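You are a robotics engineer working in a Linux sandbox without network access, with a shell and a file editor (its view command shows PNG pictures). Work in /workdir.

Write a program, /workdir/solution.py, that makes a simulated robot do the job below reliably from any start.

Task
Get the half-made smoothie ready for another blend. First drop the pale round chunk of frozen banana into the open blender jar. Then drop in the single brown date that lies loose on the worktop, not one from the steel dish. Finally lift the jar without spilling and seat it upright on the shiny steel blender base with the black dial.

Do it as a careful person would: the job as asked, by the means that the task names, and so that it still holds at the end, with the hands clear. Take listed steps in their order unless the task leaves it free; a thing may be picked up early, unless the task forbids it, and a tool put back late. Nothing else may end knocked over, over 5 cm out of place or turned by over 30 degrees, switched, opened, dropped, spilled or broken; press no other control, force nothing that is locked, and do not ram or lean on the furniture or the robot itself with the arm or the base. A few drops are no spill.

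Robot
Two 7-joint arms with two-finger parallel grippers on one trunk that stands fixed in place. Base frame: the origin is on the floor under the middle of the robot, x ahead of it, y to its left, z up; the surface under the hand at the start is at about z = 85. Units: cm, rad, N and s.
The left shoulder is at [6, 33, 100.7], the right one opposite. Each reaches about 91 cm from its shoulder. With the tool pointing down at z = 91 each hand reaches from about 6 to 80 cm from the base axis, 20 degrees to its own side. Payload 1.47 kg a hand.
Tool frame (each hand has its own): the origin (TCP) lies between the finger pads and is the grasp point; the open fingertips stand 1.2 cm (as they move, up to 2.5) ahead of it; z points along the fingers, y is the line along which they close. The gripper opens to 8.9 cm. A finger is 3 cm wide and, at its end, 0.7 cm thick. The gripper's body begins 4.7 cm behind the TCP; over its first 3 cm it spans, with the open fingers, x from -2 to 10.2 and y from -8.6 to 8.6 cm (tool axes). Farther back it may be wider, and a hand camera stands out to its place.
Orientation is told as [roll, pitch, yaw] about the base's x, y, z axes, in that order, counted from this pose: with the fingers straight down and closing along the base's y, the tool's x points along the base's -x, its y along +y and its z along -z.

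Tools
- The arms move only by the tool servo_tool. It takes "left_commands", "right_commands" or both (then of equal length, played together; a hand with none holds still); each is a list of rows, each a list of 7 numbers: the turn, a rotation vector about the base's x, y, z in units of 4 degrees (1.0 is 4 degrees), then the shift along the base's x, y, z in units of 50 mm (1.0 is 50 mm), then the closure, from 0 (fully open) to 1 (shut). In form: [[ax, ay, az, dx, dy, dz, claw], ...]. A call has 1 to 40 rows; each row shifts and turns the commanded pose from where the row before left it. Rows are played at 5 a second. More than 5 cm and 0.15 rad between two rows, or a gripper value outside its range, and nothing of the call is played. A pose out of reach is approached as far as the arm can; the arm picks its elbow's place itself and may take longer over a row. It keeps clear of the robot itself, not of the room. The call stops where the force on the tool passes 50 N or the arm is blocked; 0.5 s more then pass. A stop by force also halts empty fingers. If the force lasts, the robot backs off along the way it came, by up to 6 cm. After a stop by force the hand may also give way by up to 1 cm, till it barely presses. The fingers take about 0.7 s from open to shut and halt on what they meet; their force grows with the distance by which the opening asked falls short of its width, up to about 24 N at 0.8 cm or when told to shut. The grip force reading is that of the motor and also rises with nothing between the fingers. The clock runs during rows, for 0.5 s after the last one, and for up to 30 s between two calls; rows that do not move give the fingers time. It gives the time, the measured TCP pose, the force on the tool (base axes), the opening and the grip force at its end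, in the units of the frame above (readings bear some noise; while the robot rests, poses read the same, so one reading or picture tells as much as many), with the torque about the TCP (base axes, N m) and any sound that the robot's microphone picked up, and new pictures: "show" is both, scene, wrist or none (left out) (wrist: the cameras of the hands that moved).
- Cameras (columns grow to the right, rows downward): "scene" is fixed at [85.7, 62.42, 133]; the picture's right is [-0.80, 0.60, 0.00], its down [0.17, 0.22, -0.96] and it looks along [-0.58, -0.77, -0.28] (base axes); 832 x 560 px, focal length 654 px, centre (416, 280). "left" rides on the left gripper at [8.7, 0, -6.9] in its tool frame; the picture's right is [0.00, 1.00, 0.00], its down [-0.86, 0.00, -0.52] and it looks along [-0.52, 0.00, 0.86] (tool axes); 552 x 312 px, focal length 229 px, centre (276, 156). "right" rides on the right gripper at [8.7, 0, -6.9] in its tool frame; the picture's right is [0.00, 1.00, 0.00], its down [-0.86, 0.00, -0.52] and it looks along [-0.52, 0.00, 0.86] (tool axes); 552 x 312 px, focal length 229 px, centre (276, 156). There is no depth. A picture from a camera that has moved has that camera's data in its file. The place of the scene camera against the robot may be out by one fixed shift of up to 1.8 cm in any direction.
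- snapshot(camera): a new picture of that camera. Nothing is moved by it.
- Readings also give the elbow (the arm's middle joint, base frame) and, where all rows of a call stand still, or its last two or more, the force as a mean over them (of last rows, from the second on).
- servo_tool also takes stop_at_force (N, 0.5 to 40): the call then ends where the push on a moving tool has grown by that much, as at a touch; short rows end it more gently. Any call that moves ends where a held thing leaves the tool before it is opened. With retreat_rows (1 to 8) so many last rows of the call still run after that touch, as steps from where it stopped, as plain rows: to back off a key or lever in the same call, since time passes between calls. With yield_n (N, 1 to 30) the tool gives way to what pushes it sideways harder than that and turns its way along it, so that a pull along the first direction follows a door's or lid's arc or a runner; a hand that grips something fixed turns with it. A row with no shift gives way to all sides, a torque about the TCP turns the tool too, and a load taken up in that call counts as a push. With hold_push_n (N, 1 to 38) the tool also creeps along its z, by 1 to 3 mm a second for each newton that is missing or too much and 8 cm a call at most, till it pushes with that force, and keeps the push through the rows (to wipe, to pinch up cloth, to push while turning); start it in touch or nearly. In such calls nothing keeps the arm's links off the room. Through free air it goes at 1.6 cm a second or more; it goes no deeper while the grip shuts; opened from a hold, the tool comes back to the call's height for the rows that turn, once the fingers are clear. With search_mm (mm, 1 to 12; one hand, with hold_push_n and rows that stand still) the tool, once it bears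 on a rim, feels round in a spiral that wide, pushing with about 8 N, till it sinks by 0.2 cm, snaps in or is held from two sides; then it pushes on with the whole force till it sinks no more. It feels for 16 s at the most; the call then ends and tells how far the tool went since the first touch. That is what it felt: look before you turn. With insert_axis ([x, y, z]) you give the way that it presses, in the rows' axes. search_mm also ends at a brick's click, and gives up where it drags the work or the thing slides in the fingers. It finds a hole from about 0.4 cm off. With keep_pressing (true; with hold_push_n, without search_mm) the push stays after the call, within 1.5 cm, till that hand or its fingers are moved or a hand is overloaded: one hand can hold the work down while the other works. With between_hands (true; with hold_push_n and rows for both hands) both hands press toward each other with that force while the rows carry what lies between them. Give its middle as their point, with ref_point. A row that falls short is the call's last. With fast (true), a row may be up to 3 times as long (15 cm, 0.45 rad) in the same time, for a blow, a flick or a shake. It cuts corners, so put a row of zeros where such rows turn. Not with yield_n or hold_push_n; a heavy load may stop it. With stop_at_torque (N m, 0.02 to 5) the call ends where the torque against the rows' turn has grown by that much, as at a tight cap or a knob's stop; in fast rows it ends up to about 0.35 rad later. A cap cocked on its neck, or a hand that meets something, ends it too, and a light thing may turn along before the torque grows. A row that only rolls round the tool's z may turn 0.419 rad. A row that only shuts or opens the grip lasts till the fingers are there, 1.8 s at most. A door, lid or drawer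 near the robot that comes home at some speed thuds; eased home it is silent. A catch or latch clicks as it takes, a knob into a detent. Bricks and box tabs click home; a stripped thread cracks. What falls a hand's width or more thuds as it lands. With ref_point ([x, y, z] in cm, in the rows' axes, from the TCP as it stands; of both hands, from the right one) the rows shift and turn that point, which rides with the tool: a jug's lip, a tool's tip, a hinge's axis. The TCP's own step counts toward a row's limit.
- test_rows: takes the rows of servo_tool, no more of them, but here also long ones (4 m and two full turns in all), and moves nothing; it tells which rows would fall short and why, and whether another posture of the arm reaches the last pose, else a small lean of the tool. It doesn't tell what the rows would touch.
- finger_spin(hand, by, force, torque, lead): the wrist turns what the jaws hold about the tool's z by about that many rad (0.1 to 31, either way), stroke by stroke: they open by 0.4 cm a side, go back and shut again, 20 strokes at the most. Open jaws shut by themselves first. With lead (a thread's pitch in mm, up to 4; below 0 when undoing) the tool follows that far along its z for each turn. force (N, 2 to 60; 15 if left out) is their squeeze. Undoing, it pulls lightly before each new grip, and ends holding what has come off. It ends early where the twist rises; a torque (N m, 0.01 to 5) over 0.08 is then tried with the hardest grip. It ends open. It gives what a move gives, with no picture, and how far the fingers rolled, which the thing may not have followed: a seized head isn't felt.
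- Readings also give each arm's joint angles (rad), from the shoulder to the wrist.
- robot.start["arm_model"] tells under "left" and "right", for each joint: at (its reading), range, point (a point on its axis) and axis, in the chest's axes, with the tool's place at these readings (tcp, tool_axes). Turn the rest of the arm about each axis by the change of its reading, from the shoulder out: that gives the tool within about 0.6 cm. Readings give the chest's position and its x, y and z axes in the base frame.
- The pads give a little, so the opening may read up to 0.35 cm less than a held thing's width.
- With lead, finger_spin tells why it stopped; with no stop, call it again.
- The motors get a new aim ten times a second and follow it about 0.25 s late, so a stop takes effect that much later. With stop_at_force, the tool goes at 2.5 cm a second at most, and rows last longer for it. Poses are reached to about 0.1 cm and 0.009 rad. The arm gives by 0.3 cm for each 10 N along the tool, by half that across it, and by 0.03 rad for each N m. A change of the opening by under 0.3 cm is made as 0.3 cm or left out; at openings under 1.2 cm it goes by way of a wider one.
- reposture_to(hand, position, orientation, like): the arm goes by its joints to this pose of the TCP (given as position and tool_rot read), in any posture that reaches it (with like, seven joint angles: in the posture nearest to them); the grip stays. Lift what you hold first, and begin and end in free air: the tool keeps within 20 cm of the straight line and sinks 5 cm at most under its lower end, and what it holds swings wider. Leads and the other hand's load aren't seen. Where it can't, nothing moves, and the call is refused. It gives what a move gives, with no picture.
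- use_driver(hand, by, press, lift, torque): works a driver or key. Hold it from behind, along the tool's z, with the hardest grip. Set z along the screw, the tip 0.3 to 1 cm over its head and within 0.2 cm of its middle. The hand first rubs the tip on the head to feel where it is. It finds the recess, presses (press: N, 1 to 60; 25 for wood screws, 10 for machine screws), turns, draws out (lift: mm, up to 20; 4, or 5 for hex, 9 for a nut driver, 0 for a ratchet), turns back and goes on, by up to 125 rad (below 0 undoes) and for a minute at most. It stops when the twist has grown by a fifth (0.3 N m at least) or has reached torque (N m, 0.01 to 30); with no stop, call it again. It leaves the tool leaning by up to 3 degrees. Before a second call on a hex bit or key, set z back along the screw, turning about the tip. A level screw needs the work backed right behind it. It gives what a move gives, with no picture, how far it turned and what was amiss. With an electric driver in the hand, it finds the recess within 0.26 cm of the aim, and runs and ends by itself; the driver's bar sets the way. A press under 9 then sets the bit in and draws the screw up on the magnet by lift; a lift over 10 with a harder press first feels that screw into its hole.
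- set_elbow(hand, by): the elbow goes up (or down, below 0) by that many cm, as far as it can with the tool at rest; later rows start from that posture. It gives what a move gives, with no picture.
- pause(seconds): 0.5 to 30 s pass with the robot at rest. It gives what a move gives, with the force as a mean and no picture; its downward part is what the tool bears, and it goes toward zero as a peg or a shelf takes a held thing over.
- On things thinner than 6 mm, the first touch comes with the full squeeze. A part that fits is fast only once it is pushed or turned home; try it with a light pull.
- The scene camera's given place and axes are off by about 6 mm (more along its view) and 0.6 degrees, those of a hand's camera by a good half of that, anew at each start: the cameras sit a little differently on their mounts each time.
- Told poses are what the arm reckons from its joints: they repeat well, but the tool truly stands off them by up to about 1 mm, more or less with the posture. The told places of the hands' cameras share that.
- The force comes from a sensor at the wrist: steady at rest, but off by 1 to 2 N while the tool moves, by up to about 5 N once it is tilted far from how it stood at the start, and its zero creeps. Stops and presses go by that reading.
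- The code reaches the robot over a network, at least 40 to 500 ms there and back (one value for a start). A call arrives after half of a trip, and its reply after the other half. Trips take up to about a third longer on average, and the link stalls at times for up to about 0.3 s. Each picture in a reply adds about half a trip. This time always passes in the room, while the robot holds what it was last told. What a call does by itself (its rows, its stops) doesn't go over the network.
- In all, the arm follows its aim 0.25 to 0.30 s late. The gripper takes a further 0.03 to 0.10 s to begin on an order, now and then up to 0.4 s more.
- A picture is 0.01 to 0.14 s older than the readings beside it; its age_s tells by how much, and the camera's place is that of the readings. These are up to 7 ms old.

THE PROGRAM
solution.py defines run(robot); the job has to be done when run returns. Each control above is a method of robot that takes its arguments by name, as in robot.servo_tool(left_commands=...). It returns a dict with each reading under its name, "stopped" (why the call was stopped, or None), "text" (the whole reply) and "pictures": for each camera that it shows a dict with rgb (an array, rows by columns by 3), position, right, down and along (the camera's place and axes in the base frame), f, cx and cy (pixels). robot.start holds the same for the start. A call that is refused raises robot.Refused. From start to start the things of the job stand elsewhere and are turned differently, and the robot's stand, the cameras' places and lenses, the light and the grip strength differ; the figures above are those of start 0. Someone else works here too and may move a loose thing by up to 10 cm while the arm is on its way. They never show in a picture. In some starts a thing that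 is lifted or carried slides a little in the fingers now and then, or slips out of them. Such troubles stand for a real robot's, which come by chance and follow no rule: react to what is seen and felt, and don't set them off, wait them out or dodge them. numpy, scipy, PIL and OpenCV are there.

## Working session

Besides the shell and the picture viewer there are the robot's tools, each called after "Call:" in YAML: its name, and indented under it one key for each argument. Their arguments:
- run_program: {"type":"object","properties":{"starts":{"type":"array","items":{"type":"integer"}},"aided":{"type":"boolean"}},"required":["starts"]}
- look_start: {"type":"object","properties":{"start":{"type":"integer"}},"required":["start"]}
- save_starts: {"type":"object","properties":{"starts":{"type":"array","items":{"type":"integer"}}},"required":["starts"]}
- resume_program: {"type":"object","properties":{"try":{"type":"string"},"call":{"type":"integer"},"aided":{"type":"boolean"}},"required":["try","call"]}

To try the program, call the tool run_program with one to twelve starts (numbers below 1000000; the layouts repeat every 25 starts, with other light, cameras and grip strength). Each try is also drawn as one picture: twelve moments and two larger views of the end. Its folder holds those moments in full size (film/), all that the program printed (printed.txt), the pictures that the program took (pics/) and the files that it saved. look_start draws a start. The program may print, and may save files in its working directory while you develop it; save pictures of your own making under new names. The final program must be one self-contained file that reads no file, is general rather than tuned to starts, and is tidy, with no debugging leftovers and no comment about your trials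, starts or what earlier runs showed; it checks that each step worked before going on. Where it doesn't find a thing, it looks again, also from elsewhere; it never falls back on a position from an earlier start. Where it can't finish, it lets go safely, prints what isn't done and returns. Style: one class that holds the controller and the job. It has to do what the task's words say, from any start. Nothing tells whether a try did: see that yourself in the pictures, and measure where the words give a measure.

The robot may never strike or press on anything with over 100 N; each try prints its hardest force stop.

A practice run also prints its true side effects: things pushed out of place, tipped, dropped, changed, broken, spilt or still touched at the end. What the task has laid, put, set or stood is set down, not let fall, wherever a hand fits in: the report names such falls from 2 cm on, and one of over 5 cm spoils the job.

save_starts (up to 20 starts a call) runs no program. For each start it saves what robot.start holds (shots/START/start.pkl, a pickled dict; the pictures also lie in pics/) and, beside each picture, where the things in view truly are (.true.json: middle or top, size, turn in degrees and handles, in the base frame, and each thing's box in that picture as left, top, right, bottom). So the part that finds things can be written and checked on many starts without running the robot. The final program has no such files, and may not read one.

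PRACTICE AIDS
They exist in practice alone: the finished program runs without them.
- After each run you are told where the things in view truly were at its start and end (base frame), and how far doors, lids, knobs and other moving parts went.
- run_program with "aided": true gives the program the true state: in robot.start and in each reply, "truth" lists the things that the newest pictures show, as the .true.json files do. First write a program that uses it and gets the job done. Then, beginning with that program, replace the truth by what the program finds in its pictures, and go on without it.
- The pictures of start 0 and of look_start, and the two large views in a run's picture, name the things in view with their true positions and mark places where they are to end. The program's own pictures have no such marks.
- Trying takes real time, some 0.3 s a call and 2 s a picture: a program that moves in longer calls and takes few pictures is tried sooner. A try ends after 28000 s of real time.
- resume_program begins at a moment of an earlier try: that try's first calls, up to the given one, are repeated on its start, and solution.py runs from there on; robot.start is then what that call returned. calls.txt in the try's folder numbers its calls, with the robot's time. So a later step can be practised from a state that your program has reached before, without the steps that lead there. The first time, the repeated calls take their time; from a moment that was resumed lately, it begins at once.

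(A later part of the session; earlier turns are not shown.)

```bash
cd /workdir; ls; ls dev; wc -l dev/sol.py; cat dev/sol.py
```

```text
__pycache__
dev
pics
runs
shots
solution.py
start0
a.py
base.py
build.sh
cal.py
data.py
det.py
e1.py
e2.py
e3.py
e4.py
e5.py
ev1.py
ev2.py
ev3.py
ev4.py
ev5.py
ev6.py
ev7.py
geo.py
kin.py
m.png
m1.png
m2.png
mont.py
o1.txt
obs.pkl
show.py
showfit.py
sol.py
tab.py
tail.py
vis.py
x1.py
716 dev/sol.py
"""Drops the banana chunk and the loose date into the blender jar, then seats the jar on its base.

Lengths are in cm. A pose is [x, y, z, roll, pitch, yaw] in the base frame, its angles in degrees,
with the yaw counted on past a half turn so that the wrist is never wound into its stop.
"""
import itertools

import cv2
import numpy as np
from scipy import ndimage
from scipy.optimize import least_squares
from scipy.spatial.transform import Rotation

SIDE = {'left': 1, 'right': -1}
UP = np.array([0.0, 0.0, 1.0])
FULL_OPENING = 8.9
CAMERA_DOWN = 31.0  # the pitch at which a hand camera looks straight down
GUARD = 6.0  # N, ends a move that should meet nothing

TABLE = 85.0
TRAVEL = 112.0  # a hand at this height passes over the jar
WORKTOP = ((22.0, -72.0), (86.0, 76.0))
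BACK_HALF = 48.0  # the appliances stand beyond this x
CELL = 0.25  # grid step of the plan views
PARK = {hand: np.array([35, 34 * side, 120, 0, 36, 180 * side], float) for hand, side in SIDE.items()}
LOOKOUTS = ((42, 5, 45), (35, 34, 36), (35, -34, 36), (52, 16, 31), (52, -16, 31),
            (32, 10, 31), (32, -10, 31), (48, 50, 31), (48, -50, 31))  # x, y, pitch

SEAT_FLOOR = 97.4
COLLAR_HEIGHT = 1.4
JAR_HEIGHT = 18.8
# Round things, as circles (radius, height over the jar's foot or over the seat's floor).
BAND_OUTSIDE = ((7.11, JAR_HEIGHT), (7.11, 18.08))
BAND_INSIDE = ((6.67, JAR_HEIGHT), (6.70, 18.08))
SMOOTHIE_TOP = ((5.02, 8.3),)
SMOOTHIE_BODY = ((5.3, 0.0), (6.0, 10.0))
JAR_BODY = ((5.0, 0.0), (7.2, JAR_HEIGHT))
COLLAR = ((5.32, COLLAR_HEIGHT), (5.44, -0.8))
BASE_BODY = ((9.5, -12.4), (9.5, -5.0), (6.0, COLLAR_HEIGHT))

# Length, width and the height at which each is seen.
FOOD = {'banana': (2.9, 2.7, 2.3), 'date': (3.5, 2.0, 0.9)}
FOOD_OPENING = 6.0
# The hand as boxes in the tool frame: fingers, linkage, body, the box at its back, camera.
HAND_BOXES = (((-1.5, -4.2, -4.0), (1.5, 4.2, 2.5)), ((-2.0, -7.4, -8.0), (2.0, 7.4, -4.0)),
              ((-4.0, -5.2, -26.0), (4.0, 5.2, -4.7)), ((-5.7, -3.0, -12.7), (0.0, 3.0, -9.0)),
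              ((3.0, -2.5, -11.0), (10.5, 2.5, -5.5)))

# The left hand pinches the jar's wall, its fingers leaning as the wall does.
PINCH_OFFSET = np.array([-0.45, 6.3, 16.8])
PINCH_ANGLES = np.array([10.4, 29.6, 185.2])
PINCH_OPENING = 4.4


class SmoothieJob:
    """The controller of both arms, what it sees with the hand cameras, and the job itself."""

    def __init__(self, robot):
        self.robot = robot
        self.reading = robot.start
        self.opening = dict.fromkeys(SIDE, FULL_OPENING)
        self.aim = {hand: self.start_pose(hand) for hand in SIDE}
        self.views = {}  # each hand's newest picture, the newest last
        self.jar = None  # where the jar's foot stands on the worktop
        self.seat = None  # the middle of the seat's floor
        self.grasp = None  # where the food in the hand was taken: (hand, pose)
        self.held = None  # the held jar's foot and axis, in the tool frame
        self.upright = UP  # a standing jar's axis, as the left camera measures it
        self.height_error = 0.0  # by how much too high that camera sees the jar

    # Geometry

    @staticmethod
    def axes(pose):
        """The tool's x, y and z as columns."""
        return Rotation.from_euler('xyz', pose[3:], degrees=True).as_matrix() * [-1, 1, -1]

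    @staticmethod
    def bearing(hand, point):
        """The direction from the hand's shoulder to a point."""
        return np.degrees(np.arctan2(point[1] - 33 * SIDE[hand], point[0] - 6))

    @staticmethod
    def ring(radius, count):
        turn = np.linspace(0, 2 * np.pi, count, endpoint=False)
        return radius * np.stack([np.cos(turn), np.sin(turn)], -1)

    @staticmethod
    def apart(a, b):
        """The level distance between two places."""
        return float(np.linalg.norm(np.subtract(a[:2], b[:2])))

    @staticmethod
    def shifted(pose, shift):
        return pose + np.r_[shift, 0, 0, 0]

    def backed(self, pose, distance):
        """The pose, drawn back along the fingers."""
        return self.shifted(pose, -distance * self.axes(pose)[:, 2])

    def above(self, hand, point, height, short):
        """A pose over a point, or short of it toward the shoulder, with the camera looking down."""
        bearing = self.bearing(hand, point)
        way = np.array([np.cos(np.radians(bearing)), np.sin(np.radians(bearing))])
        return np.r_[point[:2] - short * way, height, 0, CAMERA_DOWN, bearing + 180 * SIDE[hand]]

    # Arms

    def start_pose(self, hand):
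        position = self.reading[hand + '_position']
        roll, pitch, yaw = np.degrees(self.reading[hand + '_tool_rot'])
        mid_range = yaw - SIDE[hand] * np.degrees(self.reading[hand + '_joint angles'][6])
        yaw += 360 * round((self.bearing(hand, position) + 180 * SIDE[hand] - mid_range) / 360)
        return np.r_[position, roll, pitch, yaw]

    def pose(self, hand, near=None):
        """The measured pose, its yaw counted as that of the aim."""
        near = self.aim[hand] if near is None else near
        angles = np.degrees(self.reading[hand + '_tool_rot'])
        return np.r_[self.reading[hand + '_position'], angles + 360 * np.round((near[3:] - angles) / 360)]

    def width(self, hand):
        return self.reading[hand + '_gripper_width']

    def rows(self, hand, start, goal, step, turn):
        change = goal - start
        count = int(np.ceil(max(1, np.linalg.norm(change[:3]) / step, np.abs(change[3:]).sum() / turn)))
        poses = np.linspace(start, goal, count + 1)
        turns = Rotation.from_euler('xyz', poses[:, 3:], degrees=True)
        closure = 1 - self.opening[hand] / FULL_OPENING
        return np.c_[(turns[1:] * turns[:-1].inv()).as_rotvec() / np.radians(4),
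                     np.diff(poses[:, :3], axis=0) / 5, np.full(count, closure)].tolist()

    def servo(self, hand, rows, look, **options):
        if look:
            options['show'] = 'wrist'
        self.reading = self.robot.servo_tool(**{hand + '_commands': rows}, **options)
        if look:
            self.views.pop(hand, None)
            self.views[hand] = self.make_view(self.reading['pictures'][hand], self.width(hand))

    def move(self, hand, goal, step=4.0, turn=8.0, touch=None, look=True, rest=0):
        """Moves in a straight line, rests for so many rows, and tells whether the hand got there."""
        options = {'stop_at_force': touch} if touch else {}
        rows = self.rows(hand, self.aim[hand], goal, step, turn) + self.rows(hand, goal, goal, step, turn) * rest
        for first in range(0, len(rows), 40):
            self.servo(hand, rows[first:first + 40], look, **options)
            if self.reading['stopped']:
                break
        miss = np.abs(self.pose(hand, goal) - goal)
        if not self.reading['stopped'] and miss[:3].max() < 0.8 and miss[3:].max() < 3:
            self.aim[hand] = goal.copy()
            return True
        self.aim[hand] = self.pose(hand, (self.aim[hand] + goal) / 2)
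        return False

    def in_reach(self, hand, goals):
        way = [self.aim[hand], *goals]
        rows = [row for start, goal in zip(way, way[1:]) for row in self.rows(hand, start, goal, 12, 25)]
        return 'every row is in reach' in self.robot.test_rows(**{hand + '_commands': rows})['text']

    def grip(self, hand, opening, look=False):
        self.opening[hand] = opening
        self.servo(hand, [[0] * 6 + [1 - opening / FULL_OPENING]] * 5, look)

    def travel(self, hand, goal):
        """Goes to a pose high over the worktop, with the other hand out of the way."""
        other = 'right' if hand == 'left' else 'left'
        if np.abs(self.aim[other] - PARK[other]).max() > 5:
            self.go_over(other, PARK[other])
        return self.go_over(hand, goal)

    def go_over(self, hand, goal):
        rise = TRAVEL - self.aim[hand][2]
        if rise > 3:
            self.move(hand, self.shifted(self.aim[hand], rise * UP), look=False)
        return self.move(hand, goal)

    # Pictures

    @staticmethod
    def project(view, points):
        local = (np.asarray(points) - view['position']) @ view['axes']
        return view['centre'] + view['f'] * local[..., :2] / np.maximum(local[..., 2:], 1e-3)

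    @staticmethod
    def sample(image, pixels):
        pixels = pixels.astype(np.float32)
        return cv2.remap(image, pixels[..., 0], pixels[..., 1], cv2.INTER_LINEAR, borderValue=(np.nan,) * 4)

    def blank(self, image, view, points):
        """Marks what a convex body covers in a picture as unseen."""
        pixels = np.clip(self.project(view, points), -4000, 4000).astype(np.int32)
        cv2.fillConvexPoly(image, cv2.convexHull(pixels), (np.nan,) * 3)

    def make_view(self, picture, opening):
        """A hand camera's picture, balanced to the white of the cloth, without the fingers."""
        rgb = picture['rgb'].astype(np.float32)
        pixels = np.minimum(rgb[::3, ::3].reshape(-1, 3) + 1, 255)
        level = pixels[:, 1] * pixels[:, 2] * (pixels.max(1) < 253)
        rgb /= np.median(pixels[level >= np.percentile(level, 78)], axis=0)
        view = dict(rgb=rgb, f=picture['f'], centre=np.array([picture['cx'], picture['cy']]) - 0.5,
                    position=np.array(picture['position']),
                    axes=np.array([picture['right'], picture['down'], picture['along']]).T)
        mount = dict(view, position=np.array([8.7, 0, -6.9]),
                     axes=np.array([[0, 1, 0], [-0.856, 0, -0.517], [-0.517, 0, 0.856]]).T)
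        tip = np.interp(opening, [0, 3.2, 4.5, 6, FULL_OPENING], [2.5, 2.46, 2.35, 2.09, 1.2])
        finger = ((1.9, 1.5, (-0.4, 3.0)), (2.0, 2.2, (2.5, 4.0)), (2.0, 4.0, (4.0, 6.5)))
        for side, (half_width, thickness, span) in itertools.product((1, -1), finger):
            corners = itertools.product((-half_width, half_width), (-0.3, thickness), span)
            self.blank(rgb, mount, [(x, side * (opening / 2 + y), tip - back) for x, y, back in corners])
        return view

    @staticmethod
    def blueness(rgb):
        return rgb[..., 2] - (rgb[..., 0] + rgb[..., 1]) / 2

    @staticmethod
    def warmth(rgb, blue_weight=0.4):
        """Above zero for cream and brown; below it for the cloth's greens and purples."""
        return np.minimum(rgb[..., 0] - rgb[..., 1], blue_weight * (rgb[..., 0] - rgb[..., 2]))

    # Spotting things in plan views

    def plan_view(self, view, rgb, height):
        """The places of a level grid over the worktop, and the logarithm of the colours seen there."""
        (x0, y0), (x1, y1) = WORKTOP
        x, y = np.mgrid[x0:x1:CELL, y0:y1:CELL]
        places = np.stack([x, y, np.full_like(x, height)], -1)
        return places[..., :2], np.log(self.sample(rgb, self.project(view, places)) + 0.04)

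    @staticmethod
    def smooth(plan, radius):
        """The mean over a square about each cell; unseen cells count as zero."""
        return ndimage.uniform_filter(np.nan_to_num(plan), 2 * round(radius / CELL) + 1)

    def around(self, plan, radius, count):
        """For each cell, the values at points on a circle about it."""
        margin = int(radius / CELL) + 1
        padded = np.pad(plan, margin, constant_values=np.nan)
        corners = np.round(self.ring(radius / CELL, count)).astype(int) + margin
        return np.stack([padded[i:i + plan.shape[0], j:j + plan.shape[1]] for i, j in corners])

    @staticmethod
    def vote(values):
        """The mean of the seen values, lowered where too few are seen."""
        return np.nansum(values, 0) / np.maximum(np.isfinite(values).sum(0), 0.65 * len(values))

    def summit(self, places, scores):
        """The middle of the highest peak, and its score."""
        best = places.reshape(-1, 2)[scores.argmax()]
        top = (scores >= scores.max() - 0.1) & (np.linalg.norm(places - best, axis=-1) < 2.5)
        return scores.max(), places[top].mean(0), 0.0

    def spot_rim(self, view):
        """A thin blue ring of the size of the jar's rim, with the tan smoothie below it."""
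        _, rgb = self.plan_view(view, view['rgb'], TABLE + SMOOTHIE_TOP[0][1])
        tan = self.vote(np.clip(self.around(self.warmth(rgb), 3.0, 12) / 0.04 - 0.5, -1, 0.5))
        places, rgb = self.plan_view(view, view['rgb'], TABLE + JAR_HEIGHT - 0.35)
        blue = self.blueness(rgb)
        band = np.fmax.reduce([self.around(blue, radius, 36) for radius in (6.6, 6.9, 7.2)])
        beside = np.maximum(self.around(blue, 5.9, 36), self.around(blue, 7.9, 36))
        return self.summit(places, self.vote(np.clip((band - beside - 0.04) / 0.2, -0.3, 1)) + 0.3 * tan - 0.1)

    def spot_collar(self, view):
        """A black ring of the size of the base's collar, dark grey within, amid bright steel."""
        places, rgb = self.plan_view(view, view['rgb'], SEAT_FLOOR + COLLAR_HEIGHT - 0.3)
        light = rgb.max(-1)
        dull = np.minimum((-0.3 - light) / 0.3, (0.45 - np.ptp(rgb, axis=-1)) / 0.2)
        floor = self.vote(np.clip(self.around(dull, 3.2, 24), -1, 1))
        collar = np.minimum.reduce([self.around(light, radius, 24) for radius in (4.6, 5.0, 5.3)])
        beside = np.maximum.reduce([self.around(light, radius, 24) for radius in (6.2, 6.8, 7.4)])
        edge = np.nan_to_num(np.clip((beside - collar - 0.5) / 0.5, -1, 1)).mean(0)
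        orange = self.vote(np.clip((self.around(self.warmth(rgb), 6.6, 24) - 0.05) / 0.1, 0, 1))
        return self.summit(places, (np.maximum(floor, 0) * edge - orange) * (places[..., 0] > BACK_HALF))

    def spot_food(self, view, name):
        """A lone warm-coloured patch of the right size: pale for the banana, dark for the date."""
        length, breadth, height = FOOD[name]
        rgb = view['rgb'].copy()
        for foot, circles in ((self.jar, SMOOTHIE_BODY), (self.seat, BASE_BODY)):
            self.blank(rgb, view, [foot + np.r_[point, z] for radius, z in circles for point in self.ring(radius, 16)])
        places, rgb = self.plan_view(view, rgb, TABLE + height)
        light = rgb[..., :2].mean(-1)
        if name == 'banana':
            likeness = self.warmth(rgb) / 0.07 * np.clip((light + 1.1) / 0.4, 0, 1)
        else:
            likeness = self.warmth(rgb, 1.0) / 0.25 * np.clip((-0.5 - light) / 0.4, 0, 1)
        likeness = self.smooth(np.maximum(likeness, 0), 0.25)
        core = self.smooth(likeness, 0.3 * breadth)
        lone = (core - np.sort(self.around(likeness, 3.2, 12), axis=0)[-5]) * (places[..., 0] < self.seat[0])
        lone = np.nan_to_num(lone)
        best = (0.0, None, 0.0)
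        for peak in map(tuple, np.argwhere((lone > 0.25) & (lone == ndimage.maximum_filter(lone, 13)))):
            labels, _ = ndimage.label(np.maximum(likeness, core) > core[peak] - 0.55 * lone[peak])
< truncated lines 339-442 >
... @staticmethod
    def hand_for(place):
        return 'left' if place[1] > 0 else 'right'

    def find(self, name, hand=None):
        """Looks for a thing until a close look from above confirms it. Gives [x, y, heading] or None."""
        for view in self.lookouts():
            guess = self.spot(view, name)
            for _ in range(3):
                if guess is None:
                    break
                looker = hand or self.hand_for(guess)
                self.travel(looker, self.above(looker, guess, TRAVEL + 2, 4))
                found = self.spot(self.views[looker], name)
                if found is not None and self.apart(found, guess) < 3:
                    return found
                guess = found
        return None

    def locate_jar(self, hand):
        found = self.find('jar', hand)
        if found is None:
            raise RuntimeError('the jar is nowhere to be seen')
        self.jar = np.r_[found[:2], TABLE]

    def notice_jar(self, view):
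        """Updates the jar's place if the picture shows it, and tells by how much it changed."""
        found = self.spot(view, 'jar')
        if found is None:
            return None
        change = self.apart(found, self.jar)
        self.jar = np.r_[found[:2], TABLE]
        return change

    def locate_seat(self):
        """Measures the seat from straight above, with the camera turned as it is when the jar is held."""
        for _ in range(3):
            found = self.find('blender base', 'left') if self.seat is None else self.seat
            if found is None:
                break
            self.seat = None
            self.travel('left', np.r_[found[0] - 4, found[1], SEAT_FLOOR + 17, 0, CAMERA_DOWN, 180])
            seen = self.spot(self.views['left'], 'blender base')
            if seen is not None:
                self.seat = self.fit_seat(self.views['left'], np.r_[seen[:2], SEAT_FLOOR])
            if self.seat is not None and self.apart(self.seat, found) < 2:
                self.seat[2] = SEAT_FLOOR
                return
        raise RuntimeError('the seat of the blender base is nowhere to be seen')

    # Banana and date

    def clearance(self, points):
        """How far points keep from the jar, the base and the crockery that stands left of the base."""
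        gaps = [np.maximum.reduce([self.seat[0] - 9 - points[:, 0], self.seat[1] - points[:, 1], points[:, 2] - 104])]
        for foot, circles in ((self.jar, JAR_BODY), (self.seat, BASE_BODY)):
            radii, heights = np.transpose(circles)
            local = points - foot
            beside = np.hypot(local[:, 0], local[:, 1]) - np.interp(local[:, 2], heights, radii)
            gaps.append(np.maximum(beside, local[:, 2] - heights[-1]))
        return np.min(gaps)

    def approach(self, grasp):
        """The poses on the way down to a grasp at which the hand looks again."""
        highest = (TRAVEL - 2 - grasp[2]) / -self.axes(grasp)[2, 2]
        return [self.backed(grasp, distance) for distance in (highest, 11, 4.5)]

    def plan_grasp(self, hand, name, food):
        """The grasp in reach that keeps clear of other things, stands straightest and suits the shape."""
        outline = np.concatenate([list(itertools.product(*np.linspace(*box, 5).T)) for box in HAND_BOXES])
        swept = np.concatenate([outline - distance * UP for distance in range(0, 18, 3)])
        options = []
        for turn, pitch in itertools.product(range(0, 325, 10), (0, 15, 30, -15)):
            yaw = self.bearing(hand, food) + SIDE[hand] * turn
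            tip_depth = 2.5 * np.cos(np.radians(pitch)) + 1.5 * abs(np.sin(np.radians(pitch)))
            grasp = np.r_[food[:2], TABLE + 0.25 + tip_depth, 0, pitch, yaw]
            clearance = self.clearance(grasp[:3] + swept @ self.axes(grasp).T)
            cost = 3 * max(0, 2.5 - clearance) + abs(pitch) / 15 + abs(turn - 180) / 200
            if name == 'date':
                askew = abs((yaw - food[2] + 90) % 180 - 90)
                cost += min((askew / 14) ** 2, 4 + ((90 - askew) / 8) ** 2)
            if clearance > -1:
                options.append((cost, grasp))
        for _, grasp in sorted(options, key=lambda option: option[0])[:25]:
            if self.in_reach(hand, [self.approach(grasp)[0], grasp]):
                return grasp
        raise RuntimeError(f'there is no room to take hold of the {name}')

    def holds_food(self, hand):
        return 1.0 < self.width(hand) < 4.6

    def pick_up(self, hand, name, food):
        """Tries once to lift the food off the worktop."""
        self.notice_jar(self.views[hand])
        self.opening[hand] = FOOD_OPENING
        grasp = self.plan_grasp(hand, name, food)
        if not self.travel(hand, self.approach(grasp)[0]):
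            return False
        for stage in range(3):
            jar_moved = (self.notice_jar(self.views[hand]) or 0) > 2
            seen = self.spot(self.views[hand], name)
            if jar_moved or seen is None or self.apart(seen, grasp) > 1.5:
                break
            grasp[:2] = seen[:2]
            if not self.move(hand, [*self.approach(grasp), grasp][stage + 1], step=2, touch=GUARD, look=stage < 2):
                break
        else:
            self.grip(hand, 0)
            self.grasp = (hand, grasp)
            if not self.holds_food(hand):
                self.grip(hand, FOOD_OPENING)
        self.move(hand, self.approach(grasp)[0], step=3)
        return self.holds_food(hand)

    def release_in_jar(self, hand):
        """Lets go of the food in the mouth of the jar, and tells whether it was still held there."""
        for _ in range(5):
            self.travel(hand, self.above(hand, self.jar, TRAVEL + 1, 2))
            if not self.holds_food(hand):
                return False
            moved = self.notice_jar(self.views[hand])
            if moved is None:
                self.locate_jar(hand)
            if moved is None or moved > 1.5:
                continue
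            inside = self.move(hand, self.above(hand, self.jar, TABLE + JAR_HEIGHT + 0.7, 1), step=2, touch=GUARD)
            if not self.holds_food(hand):
                return False
            moved = self.notice_jar(self.views[hand])
            if inside and moved is not None and moved < 1.5:
                self.grip(hand, self.width(hand) + 2.2)
                self.move(hand, self.above(hand, self.jar, TRAVEL + 1, 2), look=False)
                self.grip(hand, 0)
                if not self.holds_food(hand):
                    return True
        raise RuntimeError('the hand does not get into the mouth of the jar')

    def drop_in(self, name):
        over_jar = False
        for _ in range(8):
            food = self.find(name)
            if food is None and over_jar:
                return
            if food is None:
                raise RuntimeError(f'the {name} is nowhere to be seen')
            hand = self.hand_for(food)
            dropped = self.pick_up(hand, name, food) and self.release_in_jar(hand)
            over_jar = self.apart(self.aim[hand], self.jar) < 8
            self.grasp = None
            self.grip(hand, FOOD_OPENING, look=True)
            if dropped:
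                return
        raise RuntimeError(f'the {name} does not stay in the fingers')

    # The jar

    def held_jar(self):
        """The held jar's foot and axis in the base frame, as last measured in the hand."""
        pose = self.pose('left')
        foot, axis = self.held @ self.axes(pose).T
        return pose[:3] + foot, axis

    def measure_held(self, foot, axis):
        """Measures how the jar sits in the hand, starting from a guess; tells whether it was seen."""
        jar = self.fit_jar(self.views['left'], foot, axis)
        if jar is not None:
            pose = self.pose('left')
            self.held = np.array([jar[0] - pose[:3], jar[1]]) @ self.axes(pose)
        return jar is not None

    def holds_jar(self):
        return self.width('left') > 0.25

    def foot_height(self):
        return self.held_jar()[0][2] - self.height_error

    def carry(self, foot, step, touch=None):
        """Moves the jar, upright, so that its foot comes to a place; then measures it in the hand anew."""
        pose = self.pose('left')
        righting = Rotation.from_rotvec(np.cross(self.held_jar()[1], self.upright))
        angles = (righting * Rotation.from_euler('xyz', pose[3:], degrees=True)).as_euler('xyz', degrees=True)
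        goal = np.r_[0, 0, 0, angles + 360 * np.round((pose[3:] - angles) / 360)]
        goal[:3] = foot + self.height_error * UP - self.axes(goal) @ self.held[0]
        self.move('left', self.aim['left'] + goal - pose, step, turn=2.0, touch=touch, rest=6)
        return self.holds_jar() and self.measure_held(*self.held_jar())

    def lower(self, height, force=3.0):
        """Lowers the jar straight down until it touches, or until its foot is at that height."""
        goal = self.shifted(self.aim['left'], (height - self.foot_height()) * UP)
        touched = not self.move('left', goal, step=0.2 if self.foot_height() - height < 4 else 0.5, touch=force)
        self.measure_held(*self.held_jar())
        return touched

    def let_go_of_jar(self):
        self.grip('left', PINCH_OPENING)
        self.held = None
        self.move('left', self.backed(self.aim['left'], 10), step=2)

    def put_jar_back(self):
        if self.holds_jar():
            if self.apart(self.held_jar()[0], self.jar) > 4:
                self.carry(np.r_[self.held_jar()[0][:2], SEAT_FLOOR + 5], step=1.5)
                self.carry(np.r_[self.jar[:2], SEAT_FLOOR + 5], step=2)
            self.carry(self.jar + 2.5 * UP, step=1.5, touch=GUARD)
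            self.carry(self.jar + 0.8 * UP, step=0.5, touch=GUARD)
            self.lower(TABLE - 3)
        self.let_go_of_jar()

    def pinch_jar(self):
        """Tries once to close the left hand on the wall of the jar."""
        self.opening['left'] = PINCH_OPENING
        pinch = np.r_[self.jar + PINCH_OFFSET, PINCH_ANGLES]
        self.travel('left', self.backed(pinch, 13))
        moved = self.notice_jar(self.views['left'])
        if moved is None:
            self.locate_jar('left')
        if moved is None or moved > 3:
            return False
        for distance in (6.5, 0):
            pinch[:3] = self.jar + PINCH_OFFSET
            there = self.move('left', self.backed(pinch, distance), step=1.5, touch=GUARD)
            jar = self.fit_jar(self.views['left'], self.jar, UP) if there else None
            rim = None if jar is None else jar[0] + JAR_HEIGHT * jar[1]
            if rim is None or self.apart(rim, self.jar) > 1.2 or jar[1][2] < 0.995:
                self.move('left', self.backed(self.aim['left'], 13 - distance), step=2)
                return False
            self.jar[:2] = rim[:2]
        self.upright, self.height_error = jar[1], jar[0][2] - TABLE
        self.grip('left', 0, look=True)
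        if self.holds_jar() and self.width('left') < 1.5 and self.measure_held(*jar):
            return True
        self.let_go_of_jar()
        return False

    def bring_jar_over_seat(self):
        """Lifts and carries the jar; tells whether it stayed firmly in the fingers."""
        taken = self.held.copy()
        for height, step in ((TABLE + 3, 1), (SEAT_FLOOR + 5.5, 2)):
            seen = self.carry(np.r_[self.held_jar()[0][:2], height], step)
            rim_slid = np.linalg.norm([1, JAR_HEIGHT] @ (self.held - taken))
            if not seen or rim_slid > 1.6 or self.held[1] @ taken[1] < np.cos(np.radians(8)):
                return False
        return self.carry(self.seat + 5 * UP, step=2)

    def set_jar_in_seat(self):
        """Feels for the seat with light touches from just above the collar; tells whether the jar is in."""
        hover = COLLAR_HEIGHT + 0.6
        for offset in np.concatenate([np.zeros((2, 2)), self.ring(0.22, 6), self.ring(0.43, 10)]):
            target = self.seat + np.r_[offset, hover]
            for _ in range(4):
                if not self.carry(target, step=1):
                    return False
                foot, axis = self.held_jar()
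                if self.apart(foot, target) < 0.07 and np.linalg.norm(axis - self.upright) < 0.009:
                    break
            touched = self.lower(SEAT_FLOOR - 0.7)
            if touched and 0.3 < self.foot_height() - SEAT_FLOOR < COLLAR_HEIGHT - 0.4:
                touched = self.lower(SEAT_FLOOR - 0.7, force=5.0)
            if touched and abs(self.foot_height() - SEAT_FLOOR) < 0.4:
                return True
            rise = SEAT_FLOOR + hover - self.foot_height()
            self.move('left', self.shifted(self.aim['left'], rise * UP), step=0.7, look=False)
            if not touched:
                return False
        return False

    def seat_jar(self):
        for _ in range(8):
            self.locate_seat()
            if not self.pinch_jar():
                continue
            if self.bring_jar_over_seat() and self.set_jar_in_seat():
                self.let_go_of_jar()
                jar = self.fit_jar(self.views['left'], self.seat, UP)
                if jar is None or np.linalg.norm(jar[0] - self.height_error * UP - self.seat) > 0.9:
                    raise RuntimeError('the jar is not seen to stand squarely in its seat')
                return
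            self.put_jar_back()
        raise RuntimeError('the jar does not go into its seat')

    # The job

    def survey(self):
        self.go_over('left', PARK['left'])
        self.go_over('right', PARK['right'])
        self.locate_seat()
        self.locate_jar('left')

    def clear_hands(self):
        """Sets down whatever is still held, and takes both hands away."""
        if self.held is not None:
            self.put_jar_back()
        if self.grasp is not None and self.holds_food(self.grasp[0]):
            hand, grasp = self.grasp
            self.travel(hand, self.approach(grasp)[0])
            self.move(hand, grasp, step=2, touch=GUARD, look=False)
            self.grip(hand, FOOD_OPENING)
            self.move(hand, self.approach(grasp)[0], look=False)
        self.travel('left', PARK['left'])

    def run(self):
        steps = [('finding the jar and the base', self.survey),
                 ('dropping the banana into the jar', lambda: self.drop_in('banana')),
                 ('dropping the date into the jar', lambda: self.drop_in('date')),
                 ('seating the jar on the base', self.seat_jar)]
        for index, (_, step) in enumerate(steps):
            try:
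                step()
            except (RuntimeError, self.robot.Refused) as trouble:
                print(f'Not done: {", ".join(name for name, _ in steps[index:])} ({trouble}).')
                break
        else:
            print('Done: the banana and the date are in the jar, and the jar is seated on its base.')
        self.clear_hands()


def run(robot):
    SmoothieJob(robot).run()
```

```bash
cd /workdir; cat dev/tail.py; cat dev/build.sh; cat dev/x1.py; cat dev/ev6.py; cat dev/geo.py; cat dev/data.py
```

```text
# ---- dev logging ----
import pickle, sys, time, traceback
np.set_printoptions(precision=2, suppress=True, linewidth=200)
def fmt(x):
    if isinstance(x, dict): return '{}'
    if isinstance(x, (list, tuple)): return '(' + ','.join(map(fmt, x)) + ')'
    if isinstance(x, float): return f'{x:.2f}'
    return str(x).replace('\n', '')
KEYS = {'frozen banana chunk': 'B', 'blender jar': 'J', 'pitted date': 'D', 'blender seat': 'S'}
class Dev(SmoothieJob):
    def __init__(s, robot):
        s.f = open('log.txt', 'w'); s.pics = []; s.T = {}; s.prev = {}; s.stack = []; s.events = []
        super().__init__(robot); s.truth(robot.start)
    def say(s, *a): print(' ' * len(s.stack), *a, file=s.f, flush=True)
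    def truth(s, o):
        ch = ''
        for t in o.get('truth') or []:
            if t['name'] in KEYS:
                s.T[t['name']] = t; c = t.get('centre', t.get('top')); k = KEYS[t['name']]
                if k not in s.prev or np.linalg.norm(np.subtract(c, s.prev[k])) > (0.05 if k == 'J' else 0.25):
                    if k in 'JS' or s.stack[:1] != ['seat_jar']: ch += f" {k}{c} t{t.get('tilt')} y{t.get('yaw')}"
                    s.prev[k] = c
        return ch
    def servo(s, hand, rows, look, **kw):
        super().servo(hand, rows, look, **kw); o = s.reading; ch = s.truth(o)
        if look: s.pics.append(dict(tag='/'.join(s.stack), cam=hand, pic=o['pictures'][hand], T=dict(s.T), read={k: v for k, v in o.items() if k.startswith(hand + '_')}))
        extra = [l for l in o['text'].split('\n') if not l.startswith(('left', 'right', 'chest', 'time', 'stopped', 'truth'))]
        s.say(f"[{o['time']}] #{len(s.pics) - 1 if look else ''} {hand[0]}", s.pose(hand).round(2), 'F', o[hand + '_force'], 'w', o[hand + '_gripper_width'], o[hand + '_gripper_force'], ch, (o['stopped'] or '')[:400 if 'as much as was asked' not in (o['stopped'] or '') else 18], str(extra)[:300] if extra else '')
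def trace(name, nest=True):
    def f(s, *a, **k):
        if nest: s.say('>', name, fmt(a)); s.stack.append(name)
        try: r = getattr(SmoothieJob, name)(s, *a, **k)
        finally:
            if nest: s.stack.pop()
        x = ''
        if name == 'measure_held' and r: x = f'foot {s.held_jar()[0] - s.height_error * UP} tilt {np.degrees(s.held_jar()[1] - s.upright)[:2]} rim_t {[1, 18.8] @ s.held} ax_t {np.degrees(s.held[1])}'
        if name == 'locate_seat': x = s.seat
        if name == 'fit_outlines': s.support = fmt(r[2]); return r
        if name in ('fit_jar', 'fit_seat'):
            if s.stack[-1:] != ['pinch_jar'] and r is not None and name == 'fit_jar' and s.held is not None: return r
            x = s.support
        s.say('<', name, fmt(r), x); s.events.append((name, r if isinstance(r, (bool, np.bool_)) else r is not None)); return r
    setattr(Dev, name, f)
for n in 'find locate_seat pick_up release_in_jar drop_in put_jar_back pinch_jar bring_jar_over_seat set_jar_in_seat seat_jar lower clear_hands'.split(): trace(n)
for n in 'spot_food spot_rim spot_collar fit_jar fit_seat fit_outlines measure_held plan_grasp in_reach'.split(): trace(n, False)
def run(robot):
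    job = Dev(robot)
    try: job.run()
    except Exception: traceback.print_exc(file=job.f); raise
    finally:
        pickle.dump(job.pics, open('log.pkl', 'wb'))
        E = job.events
        print('t', job.reading['time'], {n: f'{sum(bool(r) for m, r in E if m == n)}/{sum(m == n for m, r in E)}' for n in ('find', 'pick_up', 'release_in_jar', 'pinch_jar', 'bring_jar_over_seat', 'lower', 'measure_held')})
cd /workdir; cat dev/sol.py $1 dev/tail.py > solution.py; python3 -m py_compile solution.py

def _exp(self):
    for k in range(4):
        self.carry(self.seat + [0.2*(k%2), 0, 2.0], step=1)
        for i in range(4):
            self.servo('left', [[0]*6+[1]], True)
            self.measure_held(*self.held_jar())
    return _orig(self)
_orig = SmoothieJob.set_jar_in_seat
SmoothieJob.set_jar_in_seat = _exp
SmoothieJob.drop_in = lambda self, name: None
from data import *
import sol,time,sys,os
from sol import *
np.set_printoptions(precision=2,suppress=True,linewidth=170)
J=sol.SmoothieJob.__new__(sol.SmoothieJob)
def place(u):
    t=np.r_[u[3:],1]/np.linalg.norm(np.r_[u[3:],1]);return u[:3]-18.8*t,t
def fit(v,f,a,reaches,n=3,st=[0.2,0.2,0.2,3,3]):
    b=J.blueness(v['rgb'])
    o=[(b,BAND_OUTSIDE,np.min,0.012),(-b,BAND_INSIDE,np.max,0.012),(J.warmth(v['rgb']),SMOOTHIE_TOP,np.min,0.003)][:n]
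    return J.fit_outlines(v,o,place,np.r_[f+18.8*a,a[:2]/a[2]],st,reaches)
rng=np.random.default_rng(0)
cases=[]
for n,L in list(logs('0[01][09]*'))+list(logs('014*')):
    for i,e in enumerate(L):
        if (e['tag'] in ('jar lift','jar over','jar lift3') or 'bring' in e['tag'] or 'put_jar' in e['tag']) and 0.3<e['read']['left_gripper_width']<1.3:
            v=J.make_view(e['pic'],e['read']['left_gripper_width']);f=cen(e['T'],'j')-[0,0,9.4]
            r=max([fit(v,f+d,UP,(14,7,3,2)) for d in ([0,0,0],[.3,0,0],[-.3,0,0],[0,.3,0],[0,-.3,0],[0,0,.6],[0,0,-.6])]+[fit(v,f,UP,(45,30,14,7,3,2))],key=lambda r:sum(r[2]))
            cases.append((n+str(i),v,r,np.array(e['read']['left_position'])))
            if n=='014_start10' and i in (32,47): cases+=[cases[-1]]*5
S=np.array([c[2][2] for c in cases]);print('true support',np.percentile(S,[0,5,50],axis=0).tolist(),np.percentile(S.sum(1),[0,5,50]))
B=np.array([np.degrees(fit(v,r[0],r[1],(7,3,2),2)[1]-r[1])[:2] for n,v,r,p in cases]);print('band only tilt diff',B.mean(0),B.std(0),np.abs(B).max(0))
P=[(Rotation.from_rotvec(rng.normal(size=3)*np.radians(3)),rng.normal(size=3)*[.3,.1,.2]+[0,0,rng.uniform(0,2.5)]) for _ in range(len(cases)*2)]
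def staged(v,f,a,st=3):
    q=fit(v,f,a,(45,30,14,7,3),2,[0.2,0.2,0.2,st,st]);return fit(v,q[0],q[1],(7,4,3,2))
best=lambda *q:max(q,key=lambda r:sum(r[2]))
M={'old':lambda v,f,a:best(fit(v,f,a,(14,7,3,2)),fit(v,f,a,(45,30,14,7,3,2))),'staged':staged,'staged20':lambda v,f,a:staged(v,f,a,20),
 'sunk':lambda v,f,a:best(*[staged(v,f-k*a,a,10) for k in (0,1.2,2.4)]),'sunk3':lambda v,f,a:best(*[fit(v,f-k*a,a,(30,14,7,3,2)) for k in (0,1.2,2.4)])}
for name,m in M.items():
    ok=0;bad=[];t0=time.time()
    for (n,v,r,p),(R,t) in zip(cases*2,P):
        q=m(v,p+R.apply(r[0]-p)+t,R.apply(r[1]))
        if np.linalg.norm(q[0]-r[0])<0.15: ok+=1
        else: bad.append((int(sum(q[2])),*map(int,q[2]),float(round(np.linalg.norm(q[0]-r[0]),1)),n[4:]))
    print(name,ok,len(P),round((time.time()-t0)/len(P),3),sorted(bad)[::-1][:4])
import json,pickle,numpy as np,cv2
def load(s):
    d=pickle.load(open(f'/workdir/shots/{s}/start.pkl','rb'))
    T={}
    for c in ['scene','left','right']:
        for t in json.load(open(f'/workdir/shots/{s}/pics/000_{c}.true.json'))['things']: T[t['name']]=t
    return d,T
def proj(p,P):
    d=np.asarray(P,float)-p['position']
    z=d@p['along']
    return np.stack([p['cx']+p['f']*(d@p['right'])/z,p['cy']+p['f']*(d@p['down'])/z],-1)
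def circ(c,r,z,n=90):
    a=np.linspace(0,2*np.pi,n)
    return np.stack([c[0]+r*np.cos(a),c[1]+r*np.sin(a),0*a+z],-1)
import glob
def logs(pat='0[01]*'):
    for f in sorted(glob.glob(f'/workdir/runs/{pat}/log.pkl'),key=lambda f:(f.split('/')[-2][:3],int(f.split('start')[-1].split('/')[0]))):
        yield f.split('/')[-2],pickle.load(open(f,'rb'))
import sys;sys.path.insert(0,'/workdir/dev')
from geo import *
K={'b':'frozen banana chunk','d':'pitted date','j':'blender jar','s':'blender seat'}
def cen(T,k):
    t=T.get(K[k]);return None if t is None else np.array(t.get('centre',t.get('top')))
def items(starts=range(100),pat='0[01][09]*'):
    for s in starts:
        d,T=load(s)
        for c in ['left','right']: yield f'{s}{c[0]}','start',d['pictures'][c],d[c+'_gripper_width'],T
    if pat:
      for n,L in logs(pat):
        for e in L:
            if e['tag']!='start': yield n[4:],e['tag'].replace('frozen banana chunk','B').replace('pitted date','D'),e['pic'],e['read'][e['cam']+'_gripper_width'],e['T']
```

```bash
cd /workdir; sed -n 285,405p dev/sol.py; ls runs | tail -30
```

```text
        if name == 'banana':
            likeness = self.warmth(rgb) / 0.07 * np.clip((light + 1.1) / 0.4, 0, 1)
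        else:
            likeness = self.warmth(rgb, 1.0) / 0.25 * np.clip((-0.5 - light) / 0.4, 0, 1)
        likeness = self.smooth(np.maximum(likeness, 0), 0.25)
        core = self.smooth(likeness, 0.3 * breadth)
        lone = (core - np.sort(self.around(likeness, 3.2, 12), axis=0)[-5]) * (places[..., 0] < self.seat[0])
        lone = np.nan_to_num(lone)
        best = (0.0, None, 0.0)
        for peak in map(tuple, np.argwhere((lone > 0.25) & (lone == ndimage.maximum_filter(lone, 13)))):
            labels, _ = ndimage.label(np.maximum(likeness, core) > core[peak] - 0.55 * lone[peak])
            patch = places[labels == labels[peak]]
            if len(patch) < 12:
                continue
            spread, directions = np.linalg.eigh(np.cov(patch.T))
            misfit = np.log(np.maximum(4 * np.sqrt(np.abs(spread)), 0.1) / [breadth, length])
            score = min(lone[peak], 1) * np.exp(-np.sum((misfit / 0.45) ** 4))
            if score > best[0]:
                best = (score, patch.mean(0), np.degrees(np.arctan2(directions[1, 1], directions[0, 1])))
        return best

    def spot(self, view, name):
        """Where a thing is, as [x, y, heading], or None."""
        if name in FOOD:
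            score, place, heading = self.spot_food(view, name)
        else:
            score, place, heading = self.spot_rim(view) if name == 'jar' else self.spot_collar(view)
        return np.r_[place, heading] if score > 0.5 else None

    # Measuring round things by their edges

    @staticmethod
    def off_edge(view, pixels, foot, axis, circles, merge):
        """By how many pixels points lie outside the union (np.min) or the overlap (np.max) of circles."""
        local = (pixels - view['centre']) / view['f']
        rays = np.c_[local, np.ones(len(local))] @ view['axes'].T
        gaps = []
        for radius, height in circles:
            centre = foot + height * axis - view['position']
            depth = (centre @ axis) / (rays @ axis)
            gaps.append((np.linalg.norm(rays * depth[:, None] - centre, axis=1) - radius) * view['f'] / depth)
        return merge(gaps, axis=0)

    def edge_points(self, view, image, foot, axis, circles, merge, least, reach):
        """The pixels near an expected outline at which the image falls most steeply outward."""
        across = np.cross([0, 1, 0], axis)
        across /= np.linalg.norm(across)
        outward = self.ring(1, 120) @ [across, np.cross(axis, across)]
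        radius, height = circles[0]
        circle = foot + height * axis + radius * outward
        pixels = self.project(view, circle)
        tangent = np.roll(pixels, 1, 0) - np.roll(pixels, -1, 0)
        tangent /= np.linalg.norm(tangent, axis=1, keepdims=True)
        normal = tangent[:, ::-1] * [1, -1]
        normal *= np.sign(np.sum(normal * (self.project(view, circle + 0.1 * outward) - pixels), 1, keepdims=True))
        for _ in range(2):
            pixels = pixels - normal * self.off_edge(view, pixels, foot, axis, circles, merge)[:, None]
        steps = np.arange(-reach - 2, reach + 2.01, 0.5)
        lines = pixels[:, None] + steps[:, None] * normal[:, None]
        profile = np.mean([self.sample(image, lines + k * tangent[:, None]) for k in (-1.5, 0, 1.5)], axis=0)
        fall = np.nan_to_num(-ndimage.gaussian_filter1d(profile, 1.6, axis=1, order=1, truncate=2.6), nan=-1)
        index = np.argmax(fall[:, 4:-4], axis=1) + 4
        before, peak, after = (fall[np.arange(len(index)), index + k] for k in (-1, 0, 1))
        sharp = (peak > least) & (np.minimum(before, after) > 0) & (peak >= np.maximum(before, after))
        offset = steps[index] + 0.25 * (after - before) / np.maximum(2 * peak - before - after, 1e-9)
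        return (pixels + offset[:, None] * normal)[sharp]

    def fit_outlines(self, view, outlines, place, guess, stiffness, reaches):
        """Fits outlines (image, circles, merge, least fall) to a picture.

        place turns the unknowns into a foot and an axis. Gives these, and how many edge points
        lie on each outline.
        """
        def gaps(unknowns):
            return [self.off_edge(view, pixels, *place(unknowns), circles, merge)
                    for pixels, (_, circles, merge, _) in zip(edges, outlines)]

        fit = guess
        for reach in reaches:
            edges = [self.edge_points(view, image, *place(fit), *rest, reach) for image, *rest in outlines]
            fit = least_squares(lambda unknowns: np.concatenate(gaps(unknowns) + [(unknowns - guess) * stiffness]),
                                fit, loss='cauchy', f_scale=max(0.6, reach / 5), max_nfev=30).x
        return *place(fit), [np.sum(np.abs(gap) < 1) for gap in gaps(fit)]

    def fit_seat(self, view, seat):
        outlines = [(-view['rgb'].mean(-1), COLLAR, np.min, 0.015)]
        seat, _, support = self.fit_outlines(view, outlines, lambda foot: (foot, UP), seat, [0, 0, 1], (12, 4, 2))
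        return seat if support[0] > 50 else None

    def fit_jar(self, view, foot, axis):
        """The jar's foot and axis, from the edges of its blue band and of the smoothie, or None."""
        def place(unknowns):
            tilted = np.r_[unknowns[3:], 1] / np.linalg.norm(np.r_[unknowns[3:], 1])
            return unknowns[:3] - JAR_HEIGHT * tilted, tilted

        blue = self.blueness(view['rgb'])
        outlines = [(blue, BAND_OUTSIDE, np.min, 0.012), (-blue, BAND_INSIDE, np.max, 0.012),
                    (self.warmth(view['rgb']), SMOOTHIE_TOP, np.min, 0.003)]
        guess = np.r_[foot + JAR_HEIGHT * axis, axis[:2] / axis[2]]
        fits = [self.fit_outlines(view, outlines, place, guess, [0.2, 0.2, 0.2, 3, 3], (*wide, 14, 7, 3, 2))
                for wide in ((), (45, 30))]
        foot, axis, support = max(fits, key=lambda fit: sum(fit[2]))
        return (foot, axis) if sum(support) >= 80 and min(support) >= 12 else None

    # Looking for things

    def lookouts(self):
        """The newest pictures, and then new ones from all over the worktop."""
        yield from reversed(list(self.views.values()))
        for x, y, pitch in LOOKOUTS:
            hand = self.hand_for((x, y))
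            self.travel(hand, np.array([x, y, 121, 0, pitch, 180 * SIDE[hand]], float))
            yield self.views[hand]

    @staticmethod
    def hand_for(place):
        return 'left' if place[1] > 0 else 'right'

    def find(self, name, hand=None):
        """Looks for a thing until a close look from above confirms it. Gives [x, y, heading] or None."""
        for view in self.lookouts():
008_start0
009_start1
009_start2
009_start3
009_start4
010_start10
010_start11
010_start12
010_start13
010_start14
010_start15
010_start16
010_start5
010_start6
010_start7
010_start8
010_start9
011_start16
011_start8
012_start2
013_start16
013_start2
014_start10
014_start13
014_start15
014_start17
014_start18
014_start20
014_start3
014_start7
```

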